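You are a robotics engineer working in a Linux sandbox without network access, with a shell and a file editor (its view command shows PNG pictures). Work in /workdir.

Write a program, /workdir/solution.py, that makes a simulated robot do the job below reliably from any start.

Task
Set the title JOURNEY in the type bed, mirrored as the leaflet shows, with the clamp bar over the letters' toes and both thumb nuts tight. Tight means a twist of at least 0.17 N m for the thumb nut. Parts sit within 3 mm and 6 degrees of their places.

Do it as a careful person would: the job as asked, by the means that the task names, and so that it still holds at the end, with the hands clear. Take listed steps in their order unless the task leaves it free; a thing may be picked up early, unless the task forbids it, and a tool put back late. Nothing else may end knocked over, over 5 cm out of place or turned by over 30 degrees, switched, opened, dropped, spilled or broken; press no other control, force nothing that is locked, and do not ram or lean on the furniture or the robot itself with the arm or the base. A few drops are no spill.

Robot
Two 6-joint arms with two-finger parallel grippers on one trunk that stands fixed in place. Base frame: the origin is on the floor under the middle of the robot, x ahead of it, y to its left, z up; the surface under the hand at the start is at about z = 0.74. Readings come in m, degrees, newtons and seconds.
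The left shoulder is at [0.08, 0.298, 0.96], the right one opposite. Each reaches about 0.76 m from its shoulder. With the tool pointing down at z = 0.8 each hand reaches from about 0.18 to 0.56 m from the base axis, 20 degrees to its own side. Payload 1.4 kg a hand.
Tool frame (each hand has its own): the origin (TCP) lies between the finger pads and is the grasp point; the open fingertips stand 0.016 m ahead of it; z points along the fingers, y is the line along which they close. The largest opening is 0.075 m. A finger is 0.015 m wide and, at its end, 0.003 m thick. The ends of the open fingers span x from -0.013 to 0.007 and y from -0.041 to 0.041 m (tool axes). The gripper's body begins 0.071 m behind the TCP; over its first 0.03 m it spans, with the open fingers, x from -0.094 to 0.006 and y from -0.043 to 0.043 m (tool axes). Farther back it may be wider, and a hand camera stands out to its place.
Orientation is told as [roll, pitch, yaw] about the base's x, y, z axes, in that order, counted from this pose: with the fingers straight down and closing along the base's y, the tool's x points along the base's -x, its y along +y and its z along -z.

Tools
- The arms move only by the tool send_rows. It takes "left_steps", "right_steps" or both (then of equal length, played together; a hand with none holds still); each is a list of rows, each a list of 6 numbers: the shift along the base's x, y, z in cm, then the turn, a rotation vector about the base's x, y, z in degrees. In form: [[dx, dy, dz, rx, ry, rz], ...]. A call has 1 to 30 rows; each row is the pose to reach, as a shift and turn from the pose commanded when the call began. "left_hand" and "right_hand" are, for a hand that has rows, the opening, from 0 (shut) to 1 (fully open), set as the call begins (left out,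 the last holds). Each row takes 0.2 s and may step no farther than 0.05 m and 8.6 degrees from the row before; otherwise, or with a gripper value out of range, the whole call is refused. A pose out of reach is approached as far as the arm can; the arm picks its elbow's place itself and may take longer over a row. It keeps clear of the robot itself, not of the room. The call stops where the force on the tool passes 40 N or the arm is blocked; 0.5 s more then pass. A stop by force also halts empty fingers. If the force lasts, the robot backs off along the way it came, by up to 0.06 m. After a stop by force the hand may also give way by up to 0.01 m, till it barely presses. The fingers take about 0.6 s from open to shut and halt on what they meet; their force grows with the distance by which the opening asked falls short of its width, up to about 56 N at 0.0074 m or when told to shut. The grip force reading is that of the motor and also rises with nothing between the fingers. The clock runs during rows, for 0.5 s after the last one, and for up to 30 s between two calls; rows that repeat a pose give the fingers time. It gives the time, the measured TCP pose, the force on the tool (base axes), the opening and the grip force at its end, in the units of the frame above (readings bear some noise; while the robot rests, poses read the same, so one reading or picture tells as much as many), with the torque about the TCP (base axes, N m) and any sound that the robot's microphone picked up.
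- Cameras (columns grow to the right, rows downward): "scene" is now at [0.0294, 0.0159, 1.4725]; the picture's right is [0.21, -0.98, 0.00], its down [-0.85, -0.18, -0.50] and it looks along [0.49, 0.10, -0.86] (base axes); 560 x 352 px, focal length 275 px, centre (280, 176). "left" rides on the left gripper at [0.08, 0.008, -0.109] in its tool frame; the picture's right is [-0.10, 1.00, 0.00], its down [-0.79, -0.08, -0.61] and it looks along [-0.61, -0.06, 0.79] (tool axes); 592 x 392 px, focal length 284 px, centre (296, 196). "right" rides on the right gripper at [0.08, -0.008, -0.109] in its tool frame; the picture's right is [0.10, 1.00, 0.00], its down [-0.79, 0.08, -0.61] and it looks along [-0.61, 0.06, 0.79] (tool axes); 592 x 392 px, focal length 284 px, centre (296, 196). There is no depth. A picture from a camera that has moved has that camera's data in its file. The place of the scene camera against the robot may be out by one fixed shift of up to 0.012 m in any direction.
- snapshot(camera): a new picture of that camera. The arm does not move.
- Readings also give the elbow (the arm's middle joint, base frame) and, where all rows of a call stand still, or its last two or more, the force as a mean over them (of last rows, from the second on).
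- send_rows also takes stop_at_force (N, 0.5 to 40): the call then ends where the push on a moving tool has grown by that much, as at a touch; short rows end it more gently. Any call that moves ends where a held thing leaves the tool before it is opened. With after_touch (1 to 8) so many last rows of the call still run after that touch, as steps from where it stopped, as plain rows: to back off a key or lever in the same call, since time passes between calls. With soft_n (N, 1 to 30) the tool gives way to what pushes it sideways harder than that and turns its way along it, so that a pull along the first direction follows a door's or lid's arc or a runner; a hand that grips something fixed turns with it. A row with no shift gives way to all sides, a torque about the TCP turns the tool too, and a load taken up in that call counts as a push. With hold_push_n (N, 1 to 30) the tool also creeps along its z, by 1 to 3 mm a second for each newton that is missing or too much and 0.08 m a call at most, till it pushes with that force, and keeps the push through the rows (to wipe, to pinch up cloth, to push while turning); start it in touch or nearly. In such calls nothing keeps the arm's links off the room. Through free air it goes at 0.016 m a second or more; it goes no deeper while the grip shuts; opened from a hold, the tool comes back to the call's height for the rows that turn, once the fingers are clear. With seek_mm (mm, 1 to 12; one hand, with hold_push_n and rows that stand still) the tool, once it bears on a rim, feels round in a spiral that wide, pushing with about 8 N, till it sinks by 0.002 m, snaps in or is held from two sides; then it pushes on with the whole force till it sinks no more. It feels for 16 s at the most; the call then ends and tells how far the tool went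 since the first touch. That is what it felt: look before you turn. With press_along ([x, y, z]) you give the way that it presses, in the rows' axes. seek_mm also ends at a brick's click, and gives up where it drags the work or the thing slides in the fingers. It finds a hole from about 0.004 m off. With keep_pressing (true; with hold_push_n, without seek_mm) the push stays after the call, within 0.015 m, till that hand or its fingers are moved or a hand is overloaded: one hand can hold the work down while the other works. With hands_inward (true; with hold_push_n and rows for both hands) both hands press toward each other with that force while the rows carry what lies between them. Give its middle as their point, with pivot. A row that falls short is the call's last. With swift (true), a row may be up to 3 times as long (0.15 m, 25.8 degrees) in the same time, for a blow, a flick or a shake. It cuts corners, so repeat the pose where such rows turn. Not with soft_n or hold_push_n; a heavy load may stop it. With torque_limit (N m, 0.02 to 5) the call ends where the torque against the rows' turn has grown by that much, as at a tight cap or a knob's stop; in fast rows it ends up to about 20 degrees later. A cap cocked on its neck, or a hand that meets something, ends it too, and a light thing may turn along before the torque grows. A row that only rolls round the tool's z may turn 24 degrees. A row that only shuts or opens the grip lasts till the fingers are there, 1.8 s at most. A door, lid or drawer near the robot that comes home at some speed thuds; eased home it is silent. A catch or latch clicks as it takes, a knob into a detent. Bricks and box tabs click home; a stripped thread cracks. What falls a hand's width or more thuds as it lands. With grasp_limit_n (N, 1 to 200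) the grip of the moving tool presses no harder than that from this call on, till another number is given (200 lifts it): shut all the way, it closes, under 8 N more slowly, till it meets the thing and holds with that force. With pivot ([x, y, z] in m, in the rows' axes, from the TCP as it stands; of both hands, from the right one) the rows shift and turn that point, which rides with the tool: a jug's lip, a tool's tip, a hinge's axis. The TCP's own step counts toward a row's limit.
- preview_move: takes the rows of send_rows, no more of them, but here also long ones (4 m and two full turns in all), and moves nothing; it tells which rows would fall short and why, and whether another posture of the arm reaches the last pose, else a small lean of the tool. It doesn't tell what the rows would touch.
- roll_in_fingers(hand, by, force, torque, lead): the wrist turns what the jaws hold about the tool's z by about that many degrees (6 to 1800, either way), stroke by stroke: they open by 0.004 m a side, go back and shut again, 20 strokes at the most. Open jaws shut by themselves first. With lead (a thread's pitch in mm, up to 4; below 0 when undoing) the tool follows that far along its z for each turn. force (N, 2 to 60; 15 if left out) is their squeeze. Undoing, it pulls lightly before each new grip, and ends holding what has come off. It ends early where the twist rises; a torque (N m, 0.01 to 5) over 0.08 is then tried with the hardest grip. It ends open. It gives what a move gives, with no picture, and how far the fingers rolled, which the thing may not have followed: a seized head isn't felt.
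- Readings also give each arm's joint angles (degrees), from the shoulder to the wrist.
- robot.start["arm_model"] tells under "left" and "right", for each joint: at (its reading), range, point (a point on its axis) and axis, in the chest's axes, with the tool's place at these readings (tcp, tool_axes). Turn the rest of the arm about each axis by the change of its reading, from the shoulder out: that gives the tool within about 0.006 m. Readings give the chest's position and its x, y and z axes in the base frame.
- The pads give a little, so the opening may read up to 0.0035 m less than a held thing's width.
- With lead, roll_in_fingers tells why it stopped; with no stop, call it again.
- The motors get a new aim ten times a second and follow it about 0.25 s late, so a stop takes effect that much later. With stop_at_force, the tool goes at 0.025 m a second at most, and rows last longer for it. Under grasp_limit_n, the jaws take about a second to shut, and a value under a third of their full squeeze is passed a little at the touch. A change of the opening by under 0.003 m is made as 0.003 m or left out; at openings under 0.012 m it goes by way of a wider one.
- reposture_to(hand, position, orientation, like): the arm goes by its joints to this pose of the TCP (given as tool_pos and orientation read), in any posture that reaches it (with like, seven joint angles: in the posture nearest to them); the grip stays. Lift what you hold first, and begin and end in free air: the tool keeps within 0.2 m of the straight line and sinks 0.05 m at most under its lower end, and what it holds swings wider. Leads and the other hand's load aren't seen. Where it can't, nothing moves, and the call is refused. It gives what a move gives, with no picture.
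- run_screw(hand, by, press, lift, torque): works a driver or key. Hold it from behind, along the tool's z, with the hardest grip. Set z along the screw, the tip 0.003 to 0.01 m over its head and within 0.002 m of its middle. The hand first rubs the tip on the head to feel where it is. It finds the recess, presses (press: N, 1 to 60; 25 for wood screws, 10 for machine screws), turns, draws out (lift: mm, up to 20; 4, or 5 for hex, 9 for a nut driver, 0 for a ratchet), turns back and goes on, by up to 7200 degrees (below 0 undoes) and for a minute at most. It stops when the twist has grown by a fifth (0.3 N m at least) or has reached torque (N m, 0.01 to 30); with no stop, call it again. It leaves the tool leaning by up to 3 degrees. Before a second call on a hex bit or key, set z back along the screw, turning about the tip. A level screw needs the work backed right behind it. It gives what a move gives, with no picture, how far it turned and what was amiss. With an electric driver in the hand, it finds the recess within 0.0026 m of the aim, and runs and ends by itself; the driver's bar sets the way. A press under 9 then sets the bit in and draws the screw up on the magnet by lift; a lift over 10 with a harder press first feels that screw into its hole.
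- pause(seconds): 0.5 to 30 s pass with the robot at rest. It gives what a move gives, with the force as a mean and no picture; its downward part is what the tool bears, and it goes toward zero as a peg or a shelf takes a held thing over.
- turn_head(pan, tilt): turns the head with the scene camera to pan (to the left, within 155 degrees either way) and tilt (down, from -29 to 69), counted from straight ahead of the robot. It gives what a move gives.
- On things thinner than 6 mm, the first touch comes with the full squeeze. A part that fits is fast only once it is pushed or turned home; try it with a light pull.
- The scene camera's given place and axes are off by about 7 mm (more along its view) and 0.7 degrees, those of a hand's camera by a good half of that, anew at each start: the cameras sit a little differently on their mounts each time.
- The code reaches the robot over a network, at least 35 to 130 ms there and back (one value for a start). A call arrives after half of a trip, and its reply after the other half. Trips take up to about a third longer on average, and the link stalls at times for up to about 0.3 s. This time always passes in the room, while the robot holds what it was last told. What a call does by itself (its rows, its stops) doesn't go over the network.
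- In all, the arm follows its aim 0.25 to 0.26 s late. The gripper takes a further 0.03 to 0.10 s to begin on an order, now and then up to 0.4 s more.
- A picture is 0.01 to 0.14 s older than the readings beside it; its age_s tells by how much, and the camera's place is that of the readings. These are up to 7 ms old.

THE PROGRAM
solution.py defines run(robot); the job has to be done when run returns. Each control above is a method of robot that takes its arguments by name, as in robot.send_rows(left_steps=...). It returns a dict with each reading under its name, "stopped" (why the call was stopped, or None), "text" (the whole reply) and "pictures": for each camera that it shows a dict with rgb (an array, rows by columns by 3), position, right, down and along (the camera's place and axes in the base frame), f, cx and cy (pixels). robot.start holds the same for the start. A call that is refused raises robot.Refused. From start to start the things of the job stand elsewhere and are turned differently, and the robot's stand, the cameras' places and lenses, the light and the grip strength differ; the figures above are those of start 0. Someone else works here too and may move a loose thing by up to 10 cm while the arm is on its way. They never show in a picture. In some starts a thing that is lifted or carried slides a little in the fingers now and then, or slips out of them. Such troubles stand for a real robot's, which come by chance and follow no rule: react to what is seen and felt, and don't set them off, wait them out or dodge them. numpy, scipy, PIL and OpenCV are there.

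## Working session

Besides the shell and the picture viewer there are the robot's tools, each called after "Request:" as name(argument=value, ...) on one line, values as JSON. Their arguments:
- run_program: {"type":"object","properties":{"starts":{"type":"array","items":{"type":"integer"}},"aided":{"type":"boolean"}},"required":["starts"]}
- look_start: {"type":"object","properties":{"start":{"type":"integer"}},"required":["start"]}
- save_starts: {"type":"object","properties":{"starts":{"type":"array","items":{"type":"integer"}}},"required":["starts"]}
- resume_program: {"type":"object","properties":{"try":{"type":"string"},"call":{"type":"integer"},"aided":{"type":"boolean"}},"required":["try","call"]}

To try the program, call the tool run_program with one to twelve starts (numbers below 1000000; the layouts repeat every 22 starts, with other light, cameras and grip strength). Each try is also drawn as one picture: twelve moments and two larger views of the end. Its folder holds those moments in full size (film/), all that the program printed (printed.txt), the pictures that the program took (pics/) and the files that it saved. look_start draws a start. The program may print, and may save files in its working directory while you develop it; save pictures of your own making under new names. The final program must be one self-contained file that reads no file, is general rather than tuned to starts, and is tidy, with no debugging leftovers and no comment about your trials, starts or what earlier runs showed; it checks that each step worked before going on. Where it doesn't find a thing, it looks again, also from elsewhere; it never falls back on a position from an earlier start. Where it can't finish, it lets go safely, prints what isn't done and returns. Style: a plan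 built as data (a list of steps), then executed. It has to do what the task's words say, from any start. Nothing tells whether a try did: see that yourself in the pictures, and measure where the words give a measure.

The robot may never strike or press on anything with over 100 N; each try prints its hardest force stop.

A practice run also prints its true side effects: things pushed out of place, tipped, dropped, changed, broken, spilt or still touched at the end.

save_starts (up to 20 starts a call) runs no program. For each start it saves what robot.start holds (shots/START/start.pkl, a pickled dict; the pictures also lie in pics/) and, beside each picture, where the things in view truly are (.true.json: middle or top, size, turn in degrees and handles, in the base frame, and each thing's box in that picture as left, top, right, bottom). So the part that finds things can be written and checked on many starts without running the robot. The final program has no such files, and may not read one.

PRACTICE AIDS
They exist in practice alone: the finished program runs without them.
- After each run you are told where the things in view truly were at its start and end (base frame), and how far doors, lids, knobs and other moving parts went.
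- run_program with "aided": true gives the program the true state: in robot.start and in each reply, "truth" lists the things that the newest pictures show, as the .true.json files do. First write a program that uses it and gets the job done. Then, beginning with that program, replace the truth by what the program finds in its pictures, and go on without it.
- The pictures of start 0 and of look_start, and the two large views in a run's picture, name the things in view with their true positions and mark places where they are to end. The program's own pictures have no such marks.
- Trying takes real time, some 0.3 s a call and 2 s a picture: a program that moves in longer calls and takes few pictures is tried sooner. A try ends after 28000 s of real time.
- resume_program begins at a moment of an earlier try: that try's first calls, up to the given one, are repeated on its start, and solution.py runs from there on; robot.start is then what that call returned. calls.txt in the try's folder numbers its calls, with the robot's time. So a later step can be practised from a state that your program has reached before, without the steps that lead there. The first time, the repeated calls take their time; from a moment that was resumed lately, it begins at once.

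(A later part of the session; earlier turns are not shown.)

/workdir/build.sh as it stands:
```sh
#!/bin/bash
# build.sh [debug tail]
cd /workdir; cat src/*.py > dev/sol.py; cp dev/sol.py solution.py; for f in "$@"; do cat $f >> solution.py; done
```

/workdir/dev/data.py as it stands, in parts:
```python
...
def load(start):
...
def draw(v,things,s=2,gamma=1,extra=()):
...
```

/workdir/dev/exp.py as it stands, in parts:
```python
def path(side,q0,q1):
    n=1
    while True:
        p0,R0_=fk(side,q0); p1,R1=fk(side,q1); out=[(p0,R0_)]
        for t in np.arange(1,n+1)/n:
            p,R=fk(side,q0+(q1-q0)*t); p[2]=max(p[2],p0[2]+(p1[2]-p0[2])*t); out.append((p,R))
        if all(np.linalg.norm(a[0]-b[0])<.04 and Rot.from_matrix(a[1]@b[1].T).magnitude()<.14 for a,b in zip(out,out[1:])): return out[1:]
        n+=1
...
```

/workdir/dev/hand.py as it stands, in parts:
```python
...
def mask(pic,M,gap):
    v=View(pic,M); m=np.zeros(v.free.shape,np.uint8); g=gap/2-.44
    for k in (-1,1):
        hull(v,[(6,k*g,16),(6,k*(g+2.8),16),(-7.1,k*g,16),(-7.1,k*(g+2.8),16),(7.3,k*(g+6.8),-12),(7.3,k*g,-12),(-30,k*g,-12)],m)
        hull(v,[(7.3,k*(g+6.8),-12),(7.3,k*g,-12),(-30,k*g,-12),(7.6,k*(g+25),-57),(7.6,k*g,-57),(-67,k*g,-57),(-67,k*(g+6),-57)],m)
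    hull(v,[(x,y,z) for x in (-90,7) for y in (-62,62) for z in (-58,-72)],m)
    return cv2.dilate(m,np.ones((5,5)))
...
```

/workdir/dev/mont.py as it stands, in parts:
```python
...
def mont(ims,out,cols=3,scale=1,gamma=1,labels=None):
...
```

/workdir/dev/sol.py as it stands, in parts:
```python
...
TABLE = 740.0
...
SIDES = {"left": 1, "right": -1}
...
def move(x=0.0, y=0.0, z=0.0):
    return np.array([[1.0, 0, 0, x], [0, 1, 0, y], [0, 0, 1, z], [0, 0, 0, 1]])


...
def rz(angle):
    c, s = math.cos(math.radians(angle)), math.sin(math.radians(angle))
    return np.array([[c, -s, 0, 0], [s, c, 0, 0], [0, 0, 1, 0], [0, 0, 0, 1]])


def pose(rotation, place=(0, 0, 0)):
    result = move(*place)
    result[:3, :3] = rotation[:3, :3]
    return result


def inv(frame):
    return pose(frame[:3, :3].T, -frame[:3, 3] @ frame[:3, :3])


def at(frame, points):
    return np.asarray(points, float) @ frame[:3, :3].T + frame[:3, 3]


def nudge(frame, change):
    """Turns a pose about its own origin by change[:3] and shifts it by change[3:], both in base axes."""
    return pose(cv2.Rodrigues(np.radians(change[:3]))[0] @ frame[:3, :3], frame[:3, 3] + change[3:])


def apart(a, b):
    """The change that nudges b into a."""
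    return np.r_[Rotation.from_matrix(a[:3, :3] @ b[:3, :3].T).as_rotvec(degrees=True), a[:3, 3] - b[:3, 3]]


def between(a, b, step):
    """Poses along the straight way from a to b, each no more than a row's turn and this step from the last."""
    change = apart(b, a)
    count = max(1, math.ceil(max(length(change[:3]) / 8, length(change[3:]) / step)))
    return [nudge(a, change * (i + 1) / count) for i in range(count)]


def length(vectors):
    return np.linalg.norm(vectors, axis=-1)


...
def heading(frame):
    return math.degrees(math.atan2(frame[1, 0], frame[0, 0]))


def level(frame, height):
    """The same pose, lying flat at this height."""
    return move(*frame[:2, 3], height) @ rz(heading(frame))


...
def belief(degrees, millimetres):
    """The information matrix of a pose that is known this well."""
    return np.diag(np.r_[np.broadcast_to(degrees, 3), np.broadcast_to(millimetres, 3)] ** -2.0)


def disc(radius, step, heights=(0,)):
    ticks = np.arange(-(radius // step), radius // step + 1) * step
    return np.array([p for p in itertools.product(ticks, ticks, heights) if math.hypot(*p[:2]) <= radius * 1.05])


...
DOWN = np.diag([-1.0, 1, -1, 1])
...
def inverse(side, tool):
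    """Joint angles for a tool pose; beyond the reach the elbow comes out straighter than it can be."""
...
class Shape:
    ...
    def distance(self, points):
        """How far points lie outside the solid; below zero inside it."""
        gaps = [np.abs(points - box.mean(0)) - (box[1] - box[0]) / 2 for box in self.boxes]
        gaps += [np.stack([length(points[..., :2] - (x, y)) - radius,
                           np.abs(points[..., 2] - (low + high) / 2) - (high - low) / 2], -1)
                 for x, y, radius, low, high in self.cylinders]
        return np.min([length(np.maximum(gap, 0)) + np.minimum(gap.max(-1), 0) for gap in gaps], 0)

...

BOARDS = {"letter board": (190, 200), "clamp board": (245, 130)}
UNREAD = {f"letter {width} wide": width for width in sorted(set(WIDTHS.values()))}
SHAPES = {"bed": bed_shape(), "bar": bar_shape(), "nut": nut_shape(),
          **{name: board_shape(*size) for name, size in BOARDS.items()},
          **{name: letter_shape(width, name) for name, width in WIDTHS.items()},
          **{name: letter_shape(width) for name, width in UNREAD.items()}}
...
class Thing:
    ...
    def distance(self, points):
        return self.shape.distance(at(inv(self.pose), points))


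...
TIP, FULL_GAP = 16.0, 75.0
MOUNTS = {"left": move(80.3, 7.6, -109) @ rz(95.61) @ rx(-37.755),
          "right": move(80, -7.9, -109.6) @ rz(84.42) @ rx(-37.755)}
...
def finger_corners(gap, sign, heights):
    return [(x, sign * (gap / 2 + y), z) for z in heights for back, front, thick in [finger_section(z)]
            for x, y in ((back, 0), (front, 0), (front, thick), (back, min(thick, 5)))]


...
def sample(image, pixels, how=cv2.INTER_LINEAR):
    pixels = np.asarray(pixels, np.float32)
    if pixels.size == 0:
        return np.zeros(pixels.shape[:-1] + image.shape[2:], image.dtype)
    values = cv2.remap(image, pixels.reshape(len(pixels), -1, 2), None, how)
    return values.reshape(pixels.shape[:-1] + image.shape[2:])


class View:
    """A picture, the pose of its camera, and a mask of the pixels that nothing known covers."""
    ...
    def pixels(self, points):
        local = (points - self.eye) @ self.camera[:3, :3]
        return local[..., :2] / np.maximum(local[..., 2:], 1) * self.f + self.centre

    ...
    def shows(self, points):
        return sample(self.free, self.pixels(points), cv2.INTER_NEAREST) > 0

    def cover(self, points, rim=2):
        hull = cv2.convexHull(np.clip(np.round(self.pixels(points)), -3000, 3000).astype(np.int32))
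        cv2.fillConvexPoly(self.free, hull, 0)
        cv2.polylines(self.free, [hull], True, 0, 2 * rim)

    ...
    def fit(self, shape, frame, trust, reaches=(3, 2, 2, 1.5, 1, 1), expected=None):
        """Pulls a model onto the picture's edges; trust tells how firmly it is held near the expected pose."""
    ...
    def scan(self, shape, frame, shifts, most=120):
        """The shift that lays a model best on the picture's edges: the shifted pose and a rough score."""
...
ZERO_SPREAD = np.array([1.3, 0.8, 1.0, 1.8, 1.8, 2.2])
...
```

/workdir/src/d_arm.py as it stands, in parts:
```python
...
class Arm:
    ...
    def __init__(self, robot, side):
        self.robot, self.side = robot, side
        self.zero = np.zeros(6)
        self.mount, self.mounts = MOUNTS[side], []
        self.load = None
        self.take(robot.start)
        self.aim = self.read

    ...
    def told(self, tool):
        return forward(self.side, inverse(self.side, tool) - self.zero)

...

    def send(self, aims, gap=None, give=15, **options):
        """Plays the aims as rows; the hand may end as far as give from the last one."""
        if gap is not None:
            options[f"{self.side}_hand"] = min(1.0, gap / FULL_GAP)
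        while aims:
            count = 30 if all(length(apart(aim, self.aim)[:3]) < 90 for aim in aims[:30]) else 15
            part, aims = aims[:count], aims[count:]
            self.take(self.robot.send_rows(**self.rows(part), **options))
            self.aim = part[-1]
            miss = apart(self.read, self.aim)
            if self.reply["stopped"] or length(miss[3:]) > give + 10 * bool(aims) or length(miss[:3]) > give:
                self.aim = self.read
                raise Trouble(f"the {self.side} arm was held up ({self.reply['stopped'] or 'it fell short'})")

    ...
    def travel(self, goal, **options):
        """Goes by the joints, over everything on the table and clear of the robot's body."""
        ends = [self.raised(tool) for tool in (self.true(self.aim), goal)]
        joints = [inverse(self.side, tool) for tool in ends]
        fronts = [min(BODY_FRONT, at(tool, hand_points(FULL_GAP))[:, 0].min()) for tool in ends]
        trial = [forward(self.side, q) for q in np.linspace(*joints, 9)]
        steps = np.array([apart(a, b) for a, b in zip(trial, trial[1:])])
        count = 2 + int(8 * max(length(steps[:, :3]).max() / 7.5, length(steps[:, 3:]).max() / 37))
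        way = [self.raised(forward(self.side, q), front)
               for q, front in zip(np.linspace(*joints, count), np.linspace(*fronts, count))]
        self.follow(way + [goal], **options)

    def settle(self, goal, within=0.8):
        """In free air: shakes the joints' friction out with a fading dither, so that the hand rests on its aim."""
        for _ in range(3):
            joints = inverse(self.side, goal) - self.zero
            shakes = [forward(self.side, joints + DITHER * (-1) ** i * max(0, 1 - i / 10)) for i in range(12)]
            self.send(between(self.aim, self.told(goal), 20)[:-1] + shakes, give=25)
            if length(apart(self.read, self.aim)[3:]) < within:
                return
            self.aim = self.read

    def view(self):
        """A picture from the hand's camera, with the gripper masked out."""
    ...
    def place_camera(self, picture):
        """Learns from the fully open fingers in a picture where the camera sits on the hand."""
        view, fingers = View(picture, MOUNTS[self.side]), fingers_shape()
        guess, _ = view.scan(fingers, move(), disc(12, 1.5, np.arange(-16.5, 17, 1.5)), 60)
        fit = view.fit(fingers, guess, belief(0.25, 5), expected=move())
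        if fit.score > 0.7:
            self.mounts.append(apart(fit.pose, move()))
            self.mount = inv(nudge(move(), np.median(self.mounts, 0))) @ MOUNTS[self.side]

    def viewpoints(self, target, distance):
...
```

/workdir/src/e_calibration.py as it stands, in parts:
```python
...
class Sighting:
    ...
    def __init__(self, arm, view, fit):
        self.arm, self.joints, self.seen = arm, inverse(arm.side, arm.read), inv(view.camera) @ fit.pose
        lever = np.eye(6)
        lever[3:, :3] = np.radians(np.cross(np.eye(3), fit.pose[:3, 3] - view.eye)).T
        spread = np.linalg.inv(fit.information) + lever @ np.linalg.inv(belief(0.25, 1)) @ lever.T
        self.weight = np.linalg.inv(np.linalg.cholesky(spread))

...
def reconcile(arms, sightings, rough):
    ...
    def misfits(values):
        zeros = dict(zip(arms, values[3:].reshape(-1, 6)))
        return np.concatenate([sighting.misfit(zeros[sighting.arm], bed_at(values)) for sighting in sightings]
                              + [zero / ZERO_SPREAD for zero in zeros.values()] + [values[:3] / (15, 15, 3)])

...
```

View /tmp/a.png

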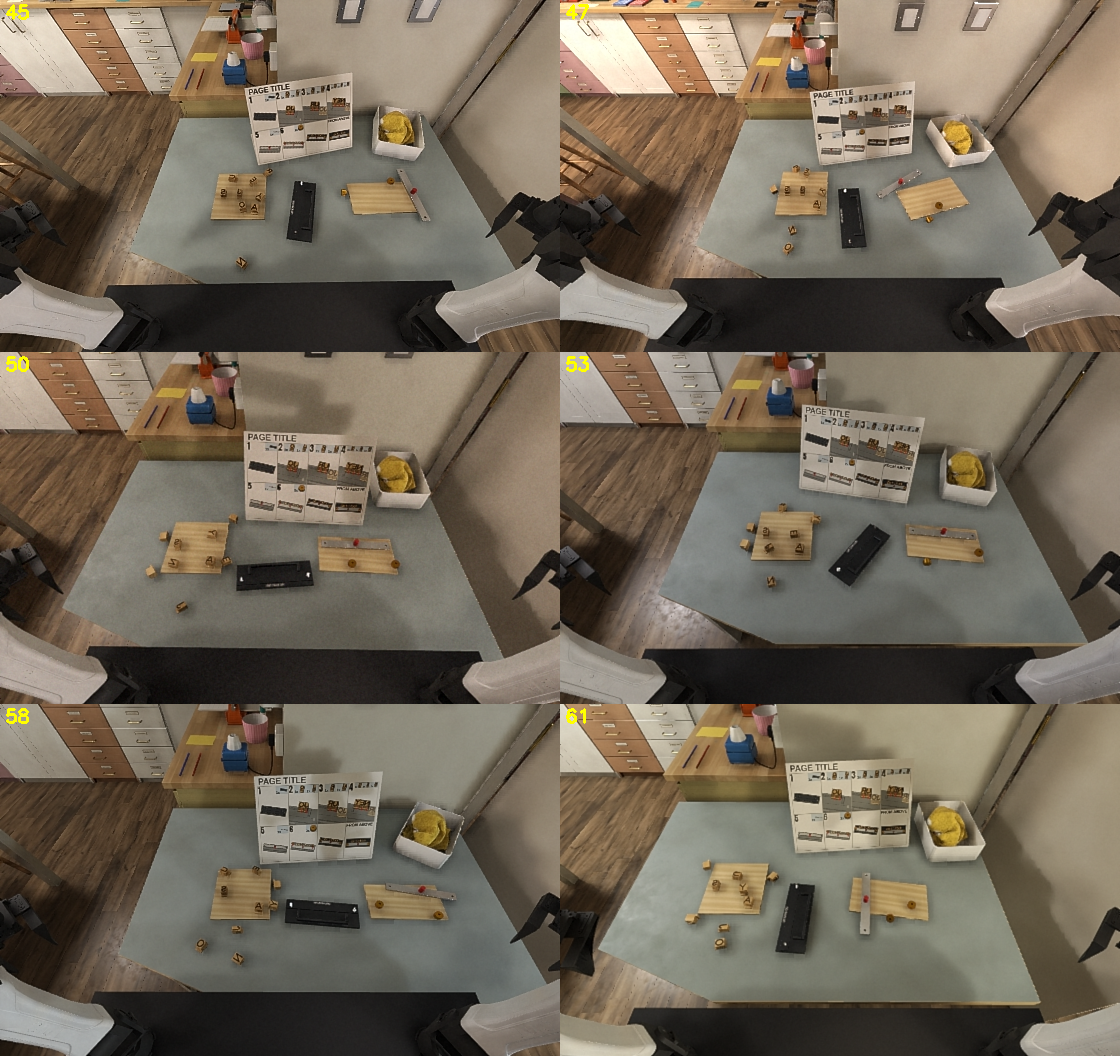

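View /tmp/b.png

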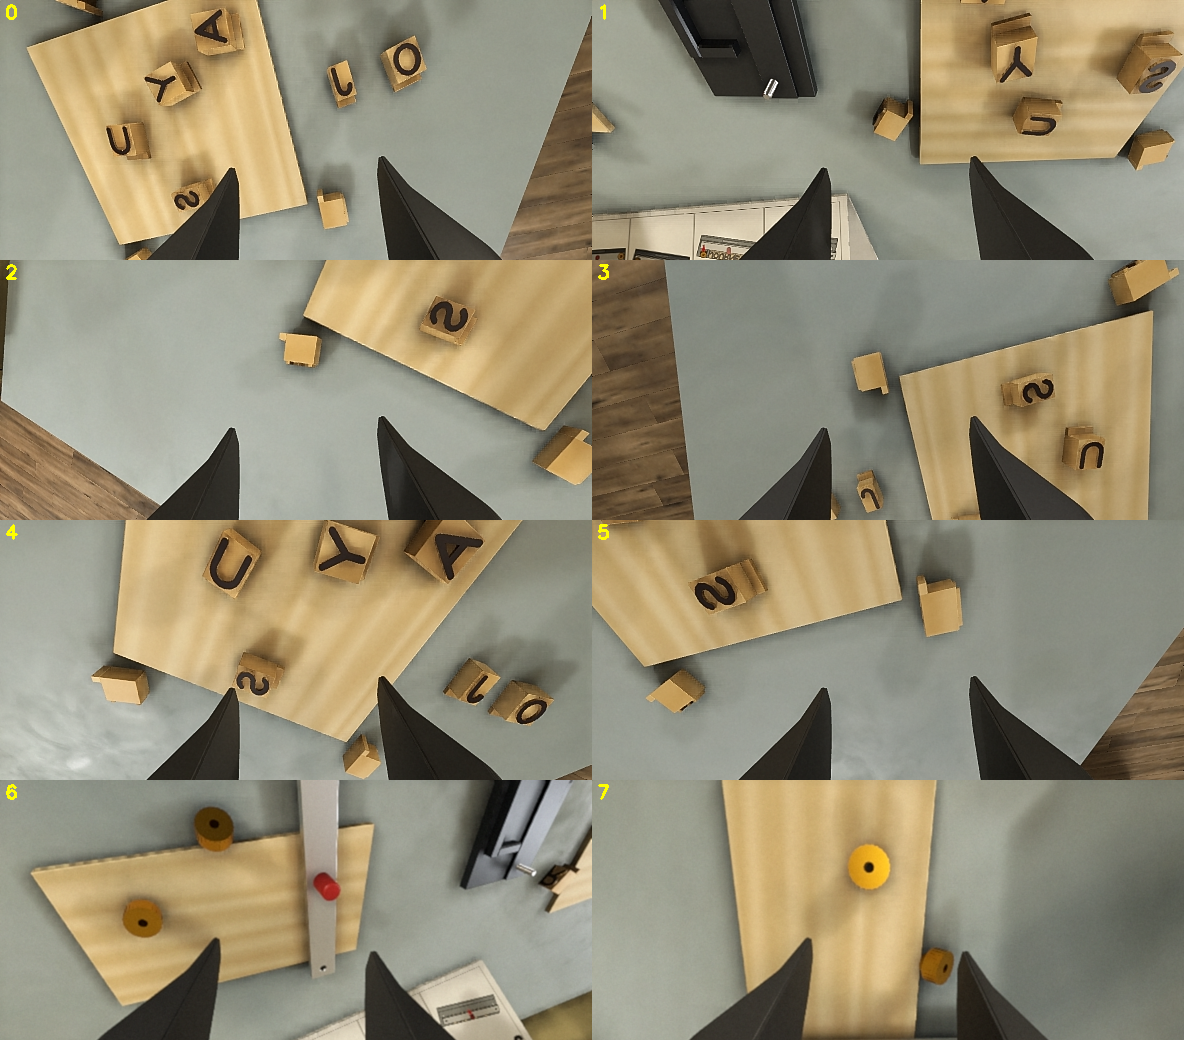

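```bash
cd /workdir && cat > /tmp/k.py <<'E'
import sys; sys.path.insert(0,'/workdir/dev')
from data import *
from scipy.sparse import lil_matrix
D=[]
for s in range(44,66):
    L=load(s)
    if 'bed' not in L: continue
    b=[t for t in L['truth'] if t['name']=='type bed'][0]
    bed=move(b['centre'][0]*1000,b['centre'][1]*1000,TABLE)@rz(b['yaw'])
    O=[]
    for side,read,pic,score,seen,info,cam in L['cal']:
        if score<.62: continue
        v=View(pic,cam); f=v.fit(SHAPES['bed'],cam@seen,belief(3,15),(1,))
        O.append(dict(side=side,q=inverse(side,read),seen=seen,info=info,cam=cam,score=score,pic=pic))
    D.append(dict(s=s,bed=bed,O=O,mount=dict(zip(SIDES,L['mount'])),mounts=L['mounts']))
pickle.dump(D,open('/tmp/cal.pkl','wb'))
for d in D[:5]: print(d['s'],[np.std(m,0).round(2) for m in d['mounts']])
print(np.mean([np.sqrt(np.diag(np.linalg.inv(o['info']))) for d in D for o in d['O']],0))
E
python3 /tmp/k.py
cat > /tmp/k2.py <<'E'
import sys; sys.path.insert(0,'/workdir/dev')
from data import *
D=pickle.load(open('/tmp/cal.pkl','rb'))
def chain(side,q):
    s=SIDES[side]; T=move(60,300*s,960); J=[]
    for pre,ax,ang in ((move(),(0,0,-s),q[0]),(move(20),(0,1,0),q[1]),(move(z=264),(0,1,0),q[2]-90),(move(245,0,60),(0,1,0),q[3]-90),(move(z=-74),(s,0,0),q[4]-90),(move(),(0,0,s),q[5])):
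        T=T@pre; J.append((T[:3,3].copy(),T[:3,:3]@np.array(ax,float))); T=T@pose(cv2.Rodrigues(np.radians(ang)*np.array(ax,float))[0])
    return J,T@move(-44,0,-166.3)@DOWN
# linearised: residual (6, at the bed) = r0 + A x
def build(d):
    rows=[]
    for o in d['O']:
        J,tool=chain(o['side'],o['q']); yield o,J,tool
def solve(use,floor=(0.25,1),verbose=True,nlocal=()):
    # iterate per-run nonlinear zeros, global linear terms
    G=np.zeros(len(use)); loc=[np.zeros(3+24+2) for d in D]
    for it in range(4):
        Hs=np.eye(len(use))*1e-2; gs=-1e-2*G; back=[]; R=[]; RAW=[]
        for d,x in zip(D,loc):
            A=[];B=[];r=[]
            bed=move(*x[:2])@d['bed']@rz(x[2])
            for o in d['O']:
                k=0 if o['side']=='left' else 1; J,tool=chain(o['side'],o['q']); g=dict(zip(use,G))
                com=at(tool,(-20,0,-110)); down=np.array([0,0,-1.])
                tq=lambda i,p: np.cross(p-J[i][0],down)@J[i][1]/100
                regs={'t2e':(1,tq(1,J[2][0])),'t2w':(1,tq(1,J[3][0])),'t2h':(1,tq(1,com)),'t3w':(2,tq(2,J[3][0])),'t3h':(2,tq(2,com)),'t4':(3,tq(3,com)),'t5':(4,tq(4,com)),'t6':(5,tq(5,at(tool,(60,0,-110)))),
                  'z2':(1,1),'z3':(2,1),'z4':(3,1),'s5':(4,(o['q'][4]-90)/57),'s6':(5,o['q'][5]/57),'s1':(0,o['q'][0]/57),'s4':(3,(o['q'][3]-50)/57),'s3':(2,(o['q'][2]-90)/57),'s2':(1,(o['q'][1]-40)/57),'b5':(4,np.tanh(20*tq(4,com))),'b4':(3,np.tanh(20*tq(3,com))),'b6':(5,np.tanh(20*tq(5,at(tool,(60,0,-110)))))}
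                q=o['q']+x[3+12*k:9+12*k]
                for n in use:
                    if n in regs: q[regs[n][0]]+=g[n]*regs[n][1]
                J,tool=chain(o['side'],q)
                cam=tool@d['mount'][o['side']]; sg=SIDES[o['side']]
                mm=x[9+12*k:15+12*k]+np.array([g.get('mrx',0),g.get('mry',0)*sg,g.get('mrz',0)*sg,g.get('mx',0)*sg,g.get('my',0),g.get('mz',0)])
                piv=cam@move(z=150); cam=piv@nudge(move(),mm)@move(z=-150)
                seen=o['seen'].copy(); seen[:3,3]*=1+g.get('scale',0)/100
                P=cam@seen
                if P[:3,0]@bed[:3,0]<0: print('flip',d['s']); continue
                res=apart(P,bed); c=P[:3,3]
                lever=np.eye(6); lever[3:,:3]=np.radians(np.cross(np.eye(3),c-cam[:3,3])).T
                W=np.linalg.inv(np.linalg.cholesky(np.linalg.inv(o['info'])+lever@np.linalg.inv(belief(*floor))@lever.T))
                tw=lambda p,a: np.r_[a,np.radians(np.cross(a,c-p))]
                Jq=np.array([tw(p,a) for p,a in J]).T
                Jm=np.array([tw(piv[:3,3],cam[:3,i]) for i in range(3)]+[np.r_[0,0,0,cam[:3,i]] for i in range(3)]).T
                a=np.zeros((6,29)); a[3,0]=a[4,1]=a[2,2]=-1; a[:,3+12*k:9+12*k]=Jq; a[:,9+12*k:15+12*k]=Jm
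                cols={'mrx':Jm[:,0],'mry':Jm[:,1]*sg,'mrz':Jm[:,2]*sg,'mx':Jm[:,3]*sg,'my':Jm[:,4],'mz':Jm[:,5],'scale':np.r_[0,0,0,(c-cam[:3,3])/100]}
                b=np.array([Jq[:,regs[n][0]]*regs[n][1] if n in regs else cols[n] for n in use]).T.reshape(6,len(use))
                w=W@res; rw=1/np.sqrt(1+(w/2.5)**2) if it else np.ones(6)
                A.append(rw[:,None]*W@a);B.append(rw[:,None]*W@b);r.append(rw*w); R.append(length(w)); RAW.append(res); o['res']=res
            A,B,r=np.vstack(A),np.vstack(B),np.concatenate(r)
            ms=np.array(nlocal if len(nlocal) else [1e-3]*6)
            pr=np.r_[.5,.5,.3,ZERO_SPREAD,ms,ZERO_SPREAD,ms,1,1]**-2.
            Hl=A.T@A+np.diag(pr); gl=-A.T@r-pr*x; K=np.linalg.solve(Hl,np.c_[gl,A.T@B])
            Hs+=B.T@B-B.T@A@K[:,1:]; gs+=-B.T@r-B.T@A@K[:,0]; back.append(K)
        dG=np.linalg.solve(Hs,gs) if len(use) else G; G=G+dG
        loc=[x+K[:,0]-K[:,1:]@dG for x,K in zip(loc,back)]
    RAW=np.array(RAW); sd=np.sqrt(np.diag(np.linalg.inv(Hs))) if len(use) else []
    print('misfit med %.2f p90 %.2f'%(np.median(R),np.percentile(R,90)),'rms',RAW.std(0).round(2),'mad',(1.48*np.median(abs(RAW),0)).round(2),{n:(round(float(v),2),round(float(s),2)) for n,v,s in zip(use,G,sd)})
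    Z=np.array(loc); Z=np.r_[Z[:,3:15],Z[:,15:27]]; print('    zero mean',Z.mean(0).round(2),'sd',Z.std(0).round(2))
if __name__=='__main__':
  solve([])
  solve([],nlocal=(.4,.4,.4,.3,.3,1))
  solve(['mrx','mry','mrz','mx','my','mz','scale'],nlocal=(.4,.4,.4,.3,.3,1))
  solve(['mz','scale','t2h','t3h','t4','t5','t6'],nlocal=(.4,.4,.4,.3,.3,1))
  solve(['mz','scale','b4','b5','b6','s1','s2','s3','s4','s5','s6'],nlocal=(.4,.4,.4,.3,.3,1))
E
python3 /tmp/k2.py
```

```text
44 [array([0.02, 0.03, 0.02, 0.04, 0.02, 0.06]), array([0.05, 0.04, 0.03, 0.07, 0.03, 0.11])]
46 [array([0.01, 0.03, 0.03, 0.05, 0.04, 0.08]), array([0.02, 0.03, 0.01, 0.03, 0.02, 0.04])]
47 [array([0.03, 0.05, 0.02, 0.05, 0.01, 0.07]), array([0.02, 0.05, 0.02, 0.04, 0.02, 0.07])]
48 [array([0.04, 0.05, 0.03, 0.1 , 0.04, 0.11]), array([0.04, 0.03, 0.02, 0.03, 0.02, 0.09])]
49 [array([0.02, 0.02, 0.03, 0.01, 0.02, 0.06]), array([0.02, 0.02, 0.01, 0.02, 0.01, 0.03])]
[0.20513045 0.19084407 0.06366453 0.11563996 0.1139991  0.22753331]
misfit med 3.43 p90 7.43 rms [0.93 0.74 0.21 1.88 1.79 1.77] mad [0.51 0.49 0.21 1.62 1.44 1.44] {}
    zero mean [-0.45 -0.03  0.47  0.15 -0.23  0.09 -0.   -0.   -0.   -0.   -0.   -0.  ] sd [0.83 1.16 1.63 2.38 1.34 2.17 0.   0.   0.   0.   0.   0.  ]
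misfit med 3.15 p90 6.90 rms [0.86 0.7  0.21 1.81 1.77 1.77] mad [0.45 0.37 0.2  1.45 1.5  1.25] {}
    zero mean [-0.45  0.05  0.4   0.17 -0.23  0.15 -0.18 -0.01 -0.   -0.   -0.07 -0.57] sd [0.85 1.16 1.64 2.39 1.36 2.1  0.23 0.14 0.17 0.12 0.14 0.54]
misfit med 3.11 p90 6.80 rms [0.86 0.7  0.21 1.77 1.66 1.71] mad [0.44 0.37 0.21 1.38 1.57 1.28] {'mrx': (-0.2, 0.07), 'mry': (0.03, 0.22), 'mrz': (0.02, 0.28), 'mx': (-0.6, 0.22), 'my': (-0.46, 0.37), 'mz': (-0.65, 1.08), 'scale': (-0.27, 0.42)}
    zero mean [-0.45  0.17  0.33  0.13 -0.22  0.06 -0.   -0.01 -0.   -0.01 -0.   -0.  ] sd [0.85 1.16 1.63 2.38 1.35 2.1  0.23 0.14 0.15 0.09 0.15 0.59]
misfit med 3.09 p90 6.98 rms [0.87 0.69 0.2  1.82 1.68 1.75] mad [0.45 0.37 0.2  1.34 1.44 1.33] {'mz': (-2.27, 0.45), 'scale': (0.4, 0.19), 't2h': (0.02, 0.02), 't3h': (0.14, 0.05), 't4': (0.49, 0.09), 't5': (0.02, 0.11), 't6': (0.08, 0.06)}
    zero mean [-0.47  0.09 -0.06  0.03 -0.23  0.16 -0.15 -0.01  0.   -0.   -0.02 -0.  ] sd [0.85 1.16 1.65 2.38 1.36 2.08 0.23 0.13 0.18 0.13 0.15 0.57]
misfit med 3.05 p90 6.88 rms [0.86 0.68 0.2  1.77 1.67 1.73] mad [0.43 0.37 0.19 1.22 1.4  1.31] {'mz': (0.26, 0.68), 'scale': (-1.11, 0.36), 'b4': (0.12, 0.04), 'b5': (0.09, 0.04), 'b6': (-0.06, 0.03), 's1': (-0.5, 0.1), 's2': (-0.61, 0.14), 's3': (-0.41, 0.11), 's4': (-0.31, 0.1), 's5': (0.01, 0.1), 's6': (-0.01, 0.02)}
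    zero mean [-0.13  0.33  0.33 -0.22 -0.21  0.15 -0.14 -0.    0.   -0.   -0.01  0.  ] sd [0.84 1.16 1.63 2.37 1.35 2.09 0.23 0.14 0.17 0.12 0.14 0.55]
```

```bash
cd /workdir && cat > /tmp/k3.py <<'E'
import sys; sys.path.insert(0,'/tmp')
from k2 import *
def masked(o,d):
    v=View(o['pic'],o['cam']); tool=o['cam']@inv(d['mount'][o['side']])
    for sign, heights in itertools.product((-1, 1), ((TIP, -12), (-12, -57))): v.cover(at(tool, finger_corners(75, sign, heights)))
    v.cover(at(tool, list(itertools.product((-90, 7), (-62, 62), (-58, -72))))); return v
solve([],nlocal=(.4,.4,.4,.3,.3,1))
ims=[]
for rep in range(2):
  ch=[]
  for d in D:
    for o in d['O']:
        v=masked(o,d); P=o['cam']@o['seen']; pred=nudge(P,-o['res']*(1,1,1,0,0,0))
        tr=belief(.7,4); f=v.fit(SHAPES['bed'],pred,tr,(2,2,1.5,1,1))
        ch.append((length(o['res'][:2]),o['score'],f.score,length(apart(f.pose,pred)[:2])))
        if rep==0 and length(o['res'][:2])>2.5 and len(ims)<6:
            u=v.pixels(P[:3,3]); a=draw(v,[Thing('bed',P)],2,.5); x=int(np.clip(u[0]*2-300,0,580)); ims.append(a[:400,x:x+600])
        o['seen']=inv(o['cam'])@f.pose; o['info']=f.information; o['score']=f.score
  ch=np.array(ch); print(ch[ch[:,0]>2].round(2)[:14].tolist()); print(ch.mean(0))
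  solve([],nlocal=(.4,.4,.4,.3,.3,1))
solve([])
solve(['mrx','mry','mrz','mx','my','mz','scale'],nlocal=(.4,.4,.4,.3,.3,1))
solve(['mz','scale','t2h','t3h','t4','t5','t6'],nlocal=(.4,.4,.4,.3,.3,1))
solve(['mz','scale','b4','b5','b6','s1','s2','s3','s4','s5','s6'],nlocal=(.4,.4,.4,.3,.3,1))
pickle.dump(D,open('/tmp/cal2.pkl','wb'))
mont(ims,'/tmp/a.png',cols=2)
E
python3 /tmp/k3.py
```

```text
misfit med 3.15 p90 6.90 rms [0.86 0.7  0.21 1.81 1.77 1.77] mad [0.45 0.37 0.2  1.45 1.5  1.25] {}
    zero mean [-0.45  0.05  0.4   0.17 -0.23  0.15 -0.18 -0.01 -0.   -0.   -0.07 -0.57] sd [0.85 1.16 1.64 2.39 1.36 2.1  0.23 0.14 0.17 0.12 0.14 0.54]
[[2.08, 0.78, 0.77, 1.4], [2.07, 0.81, 0.81, 0.86], [2.92, 0.68, 0.67, 1.99], [2.14, 0.71, 0.71, 0.98], [2.99, 0.76, 0.77, 2.0], [2.6, 0.77, 0.76, 0.77], [2.22, 0.81, 0.81, 1.41], [2.62, 0.78, 0.77, 1.34], [3.57, 0.75, 0.74, 2.22], [3.99, 0.73, 0.71, 1.14], [2.62, 0.74, 0.74, 1.63], [2.09, 0.79, 0.79, 1.58], [2.42, 0.82, 0.81, 1.31], [3.1, 0.78, 0.77, 2.35]]
[0.79843254 0.75505911 0.75322974 0.55018614]
misfit med 2.71 p90 5.15 rms [0.52 0.44 0.19 1.73 1.71 1.72] mad [0.34 0.33 0.19 1.47 1.44 1.22] {}
    zero mean [-0.46  0.06  0.42  0.14 -0.25  0.16 -0.18 -0.    0.   -0.   -0.08 -0.62] sd [0.84 1.15 1.6  2.36 1.36 2.11 0.24 0.13 0.18 0.12 0.15 0.55]
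[[2.17, 0.74, 0.74, 2.2], [2.3, 0.77, 0.77, 2.32]]
[0.54516934 0.75322974 0.75320011 0.54067905]
misfit med 2.73 p90 5.26 rms [0.52 0.44 0.19 1.73 1.7  1.73] mad [0.33 0.33 0.19 1.44 1.43 1.2 ] {}
    zero mean [-0.47  0.05  0.44  0.13 -0.25  0.15 -0.18 -0.    0.01 -0.   -0.08 -0.62] sd [0.84 1.15 1.59 2.35 1.36 2.11 0.24 0.14 0.18 0.12 0.15 0.55]
misfit med 3.00 p90 5.89 rms [0.63 0.5  0.2  1.82 1.73 1.72] mad [0.47 0.43 0.19 1.58 1.34 1.27] {}
    zero mean [-0.47 -0.04  0.52  0.1  -0.25  0.09 -0.   -0.   -0.   -0.   -0.   -0.  ] sd [0.82 1.13 1.56 2.34 1.35 2.16 0.   0.   0.   0.   0.   0.  ]
misfit med 2.68 p90 5.13 rms [0.52 0.44 0.19 1.68 1.6  1.67] mad [0.33 0.32 0.2  1.31 1.5  1.21] {'mrx': (-0.19, 0.07), 'mry': (0.04, 0.22), 'mrz': (0.05, 0.28), 'mx': (-0.6, 0.22), 'my': (-0.41, 0.37), 'mz': (-0.9, 1.07), 'scale': (-0.19, 0.42)}
    zero mean [-0.47  0.17  0.37  0.09 -0.24  0.08 -0.   -0.    0.   -0.01 -0.   -0.  ] sd [0.84 1.15 1.57 2.34 1.35 2.1  0.24 0.14 0.16 0.09 0.16 0.58]
misfit med 2.57 p90 5.33 rms [0.52 0.43 0.19 1.76 1.6  1.71] mad [0.35 0.31 0.18 1.3  1.37 1.28] {'mz': (-2.19, 0.44), 'scale': (0.35, 0.19), 't2h': (0.02, 0.02), 't3h': (0.13, 0.05), 't4': (0.43, 0.08), 't5': (-0.04, 0.11), 't6': (0.1, 0.06)}
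    zero mean [-0.48  0.11 -0.03  0.01 -0.26  0.17 -0.16  0.    0.01 -0.   -0.02 -0.  ] sd [0.84 1.15 1.6  2.35 1.36 2.09 0.24 0.13 0.19 0.13 0.16 0.56]
misfit med 2.55 p90 5.20 rms [0.52 0.42 0.18 1.71 1.59 1.69] mad [0.34 0.31 0.18 1.21 1.41 1.34] {'mz': (0.21, 0.67), 'scale': (-1.09, 0.35), 'b4': (0.11, 0.04), 'b5': (0.08, 0.04), 'b6': (-0.05, 0.03), 's1': (-0.51, 0.1), 's2': (-0.51, 0.14), 's3': (-0.31, 0.11), 's4': (-0.2, 0.1), 's5': (0.06, 0.1), 's6': (-0.0, 0.02)}
    zero mean [-0.14  0.34  0.33 -0.2  -0.23  0.16 -0.15  0.    0.01 -0.   -0.01  0.  ] sd [0.83 1.15 1.58 2.33 1.35 2.08 0.24 0.14 0.18 0.12 0.16 0.54]
```

View /tmp/a.png

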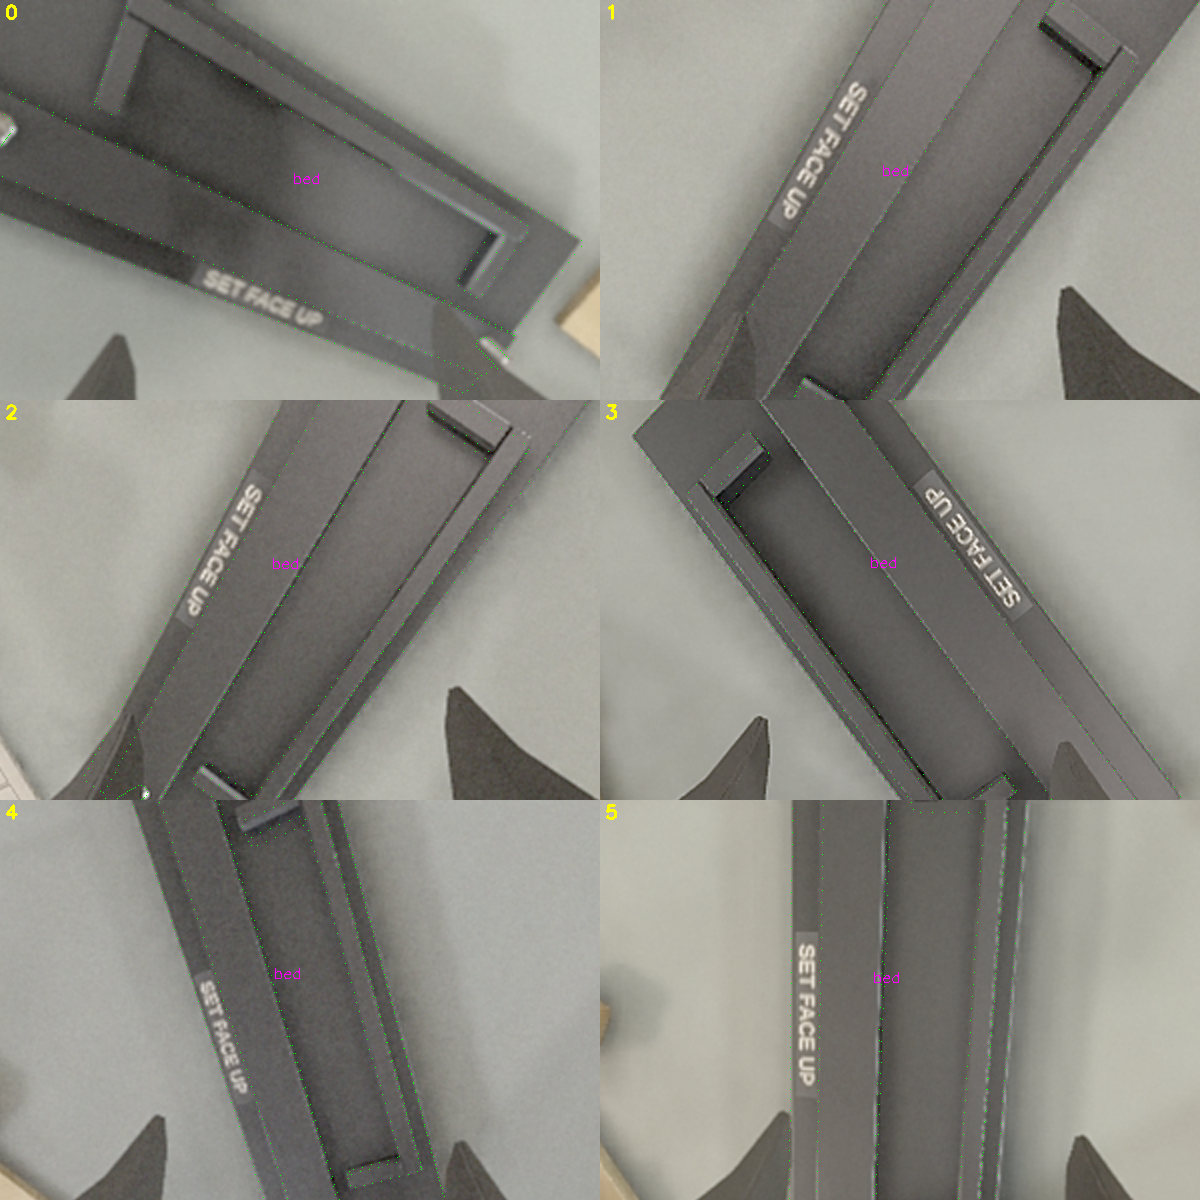

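```bash
cd /workdir && python3 - <<'E'
p='/workdir/src/e_calibration.py'
s=open(p).read()
s=s.replace("spread = np.linalg.inv(fit.information) + lever","spread = 12 * np.linalg.inv(fit.information) + lever")
s=s.replace("belief(0.25, 1)","belief(0.25, 1.3)").replace("values[:3] / (15, 15, 3)","values[:3] / (8, 8, 0.8)")
open(p,'w').write(s)
p='/workdir/src/d_arm.py'
s=open(p).read()
s=s.replace("self.mount, self.mounts = MOUNTS[side], []","self.mount, self.mount_score = MOUNTS[side], 0.6")
s=s.replace('''        if fit.score > 0.7:
            self.mounts.append(apart(fit.pose, move()))
            self.mount = inv(nudge(move(), np.median(self.mounts, 0))) @ MOUNTS[self.side]
''','''        if fit.score > self.mount_score:
            self.mount, self.mount_score = inv(fit.pose) @ MOUNTS[self.side], fit.score
''')
s=s.replace("give=15,","give=28,").replace("self.send(between(self.aim, self.told(goal), 20)[:-1] + shakes, give=25)","self.send(between(self.aim, self.told(goal), 20)[:-1] + shakes)")
s=s.replace("if self.reply[\"stopped\"] or length(miss[3:]) > give + 10 * bool(aims) or length(miss[:3]) > give:","if self.reply[\"stopped\"] or length(miss[3:]) > give or length(miss[:3]) > 15:")
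s=s.replace('''        count = 2 + int(8 * max(length(steps[:, :3]).max() / 7.5, length(steps[:, 3:]).max() / 37))
''','''        count = 2 + int(max(8 * length(steps[:, :3]).max() / 7.5, 8 * length(steps[:, 3:]).max() / 37,
                            np.abs(joints[1] - joints[0])[:3].max() / 6))
''')
open(p,'w').write(s)
E
cat > src/f_overview.py <<'E'
# ---------------------------------------------------------------- the table as the scene camera shows it

def round_kernel(radius):
    return cv2.getStructuringElement(cv2.MORPH_ELLIPSE, (2 * radius + 1, 2 * radius + 1))


def opened(mask, radius):
    return cv2.morphologyEx(mask.astype(np.uint8), cv2.MORPH_OPEN, round_kernel(radius)) > 0


class Overview:
    """Rough places of the bed and the boards, the spots where small things lie, and where the free table ends."""

    CELL, CORNER = 3.0, np.array([186.0, -720.0])
    CELLS = np.insert(np.moveaxis(np.mgrid[:235, :480], 0, -1) * CELL + CORNER, 2, TABLE + 4, -1)

    def __init__(self, picture, error):
        axes = np.array([picture["right"], picture["down"], picture["along"]]).T
        self.view = View(picture, error @ pose(axes, 1000 * np.array(picture["position"])))
        logs = np.log(sample(self.view.colour, self.view.pixels(self.CELLS)) + 1)
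        x, y = self.CELLS[..., 0], self.CELLS[..., 1]
        logs -= np.median(logs[(x > 240) & (x < 600) & (np.abs(y) < 450)], 0)
        warmth, light = logs[..., 0] - logs[..., 2], logs.mean(-1)
        shown = self.view.shows(self.CELLS)
        smooth = ndimage.gaussian_gradient_magnitude(light, 1) < 0.022
        labels, _ = ndimage.label(opened(shown & smooth & (np.abs(warmth) < 0.16) & (light > -0.6), 3))
        self.bare = ndimage.binary_dilation(labels == np.bincount(labels[labels > 0]).argmax(), iterations=3)
        self.table = np.zeros(self.bare.shape, np.uint8)
        cv2.fillConvexPoly(self.table, cv2.convexHull(cv2.findNonZero(self.bare.astype(np.uint8))), 1)
        self.wood = (warmth > 0.25) & (self.table > 0)
        self.dark = (light < -0.55) & (warmth < 0.25) & (self.table > 0)

    def rectangle(self, mask, name):
        """The pose at which this flat, four-sided thing covers a mask best, fitted to the picture's edges."""
        size = np.ptp(SHAPES[name].corners[:, :2], axis=0)
        coarse = cv2.blur(mask.astype(np.float32), (2, 2))[::2, ::2]
        around = np.moveaxis(np.mgrid[-27:28, -27:28], 0, -1) * 2 * self.CELL
        found = []
        for turn in range(0, 180, 3):
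            outside = (np.abs(around @ rz(turn)[:2, :2]) - size / 2).max(-1)
            template = np.where(outside < 0, 1, -0.7 * (outside < 15)) / (outside < 0).sum()
            match = cv2.filter2D(coarse, -1, template.astype(np.float32), borderType=cv2.BORDER_CONSTANT)
            found.append((match.max(), turn, *np.unravel_index(match.argmax(), match.shape)))
        match, turn, row, column = max(found)
        if match < 0.5:
            return None
        guess = move(*self.CELLS[2 * row, 2 * column, :2], TABLE) @ rz(turn)
        guess, _ = self.view.scan(SHAPES[name], guess, disc(9, 1.5))
        return level(self.view.fit(SHAPES[name], guess, belief((0.1, 0.1, 3), (6, 6, 0.1)), (2, 1.5, 1, 1)).pose, TABLE)

    def under(self, thing, margin):
        return thing.distance(self.CELLS) < margin

    def clearance_map(self, flat_things):
        """For each cell, how far it is from whatever stands tall at the table's back, or from its end."""
        taken = ~self.bare & ~np.any([self.under(thing, 20) for thing in flat_things], 0)
        labels, _ = ndimage.label(opened(taken, 9))
        beyond = np.isin(labels, np.r_[labels[-1], labels[:, 0], labels[:, -1]]) & (labels > 0)
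        return self.CELL * (ndimage.distance_transform_edt(~beyond) - ndimage.distance_transform_edt(beyond))

    def spots(self, clearance, pitch=30):
        """Places on a grid where something of wood or brass lies."""
        cells = self.CELLS[opened(self.wood, 1) & (clearance > 6)]
        _, groups = np.unique(cells // pitch, axis=0, return_inverse=True)
        return np.array([cells[groups == group].mean(0) + (0, 0, 10) for group in range(groups.max() + 1)])

E
./build.sh; cat > /tmp/t.py <<'E'
import sys,time; sys.path.insert(0,'/workdir/dev')
from data import *
ims=[]
for s in range(44,66):
    L=load(s); t0=time.time(); o=Overview(L['scene'],move())
    T=[Thing(n,o.rectangle(m,n)) for n,m in (('bed',o.dark),('letter board',o.wood),('clamp board',o.wood))]
    out=[]
    for t in T:
        tr=[x for x in L['truth'] if x['name']==t.name.replace('bed','type bed')]
        if t.pose is None: out.append('NONE'); continue
        if tr: out.append((np.r_[t.pose[:2,3]-np.array(tr[0]['centre'][:2])*1000,(heading(t.pose)-tr[0]['yaw']+90)%180-90]).round().tolist())
    c=o.clearance_map(T); sp=o.spots(c)
    print(s,out,len(sp),round(time.time()-t0,2))
    im=sample(np.asarray(L['scene']['rgb']),o.view.pixels(o.CELLS)).copy()
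    im[abs(c)<4]=(255,0,0); im[o.bare&~ndimage.binary_erosion(o.bare)]=(0,0,255)
    for p in sp: cv2.circle(im,tuple(((p[:2]-o.CORNER)/3).astype(int)[::-1].tolist()),1,(0,255,0),-1)
    ims.append(im[::-1,::-1])
mont(ims,'/tmp/a.png',cols=4,scale=.75,labels=list(range(44,66)))
E
python3 /tmp/t.py
```

```text
44 [[-16.0, -12.0, 0.0], [-14.0, -11.0, 1.0], [-12.0, -10.0, 1.0]] 104 0.58
45 [[-3.0, 3.0, 1.0], [-0.0, 21.0, 1.0]] 114 0.52
46 [[-8.0, 26.0, -1.0], [-10.0, 22.0, -0.0], [-7.0, 28.0, -0.0]] 104 0.54
47 [[-4.0, 8.0, 1.0], [-3.0, 7.0, 0.0]] 118 0.53
48 [[-4.0, -7.0, -0.0], [-4.0, -9.0, 0.0], [-5.0, -4.0, -0.0]] 107 0.54
49 [[-25.0, -15.0, 1.0], [-22.0, -14.0, 1.0]] 102 0.55
50 [[-4.0, -10.0, -1.0], [-0.0, -12.0, -1.0], [18.0, 521.0, -42.0]] 103 0.51
51 [[30.0, -8.0, 0.0], [30.0, -13.0, 3.0]] 115 0.53
52 [[2.0, -3.0, 0.0], [-3.0, -4.0, 1.0], [5.0, -2.0, 2.0]] 109 0.52
53 [[-3.0, 3.0, 0.0], [37.0, 543.0, -58.0]] 114 0.51
54 [[4.0, 23.0, 1.0], [3.0, 24.0, 1.0]] 105 0.53
55 [[7.0, -1.0, -0.0], [6.0, 3.0, -0.0]] 105 0.53
56 [[-6.0, 17.0, 0.0], [-7.0, 19.0, 0.0], [27.0, 549.0, 65.0]] 110 0.51
57 [[3.0, -6.0, 0.0], [7.0, -5.0, 1.0]] 114 0.54
58 [[16.0, -13.0, -0.0], [18.0, -20.0, 0.0]] 116 0.51
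59 [[-20.0, -0.0, 0.0], [26.0, 557.0, -50.0]] 115 0.5
60 [[-2.0, 10.0, -0.0], [2.0, 9.0, 0.0]] 117 0.49
61 [[-6.0, 7.0, 0.0], [-5.0, 8.0, 0.0]] 117 0.51
62 [[-1.0, 10.0, -1.0], [-7.0, 13.0, -1.0]] 111 0.53
63 [[-3.0, -0.0, 0.0], [0.0, -1.0, 1.0]] 116 0.52
64 [[9.0, 6.0, 1.0], [7.0, 8.0, 0.0], [45.0, 540.0, 64.0]] 105 0.53
65 [[-3.0, 8.0, -0.0], [-1.0, 7.0, 0.0], [-5.0, 14.0, -0.0]] 103 0.54
```

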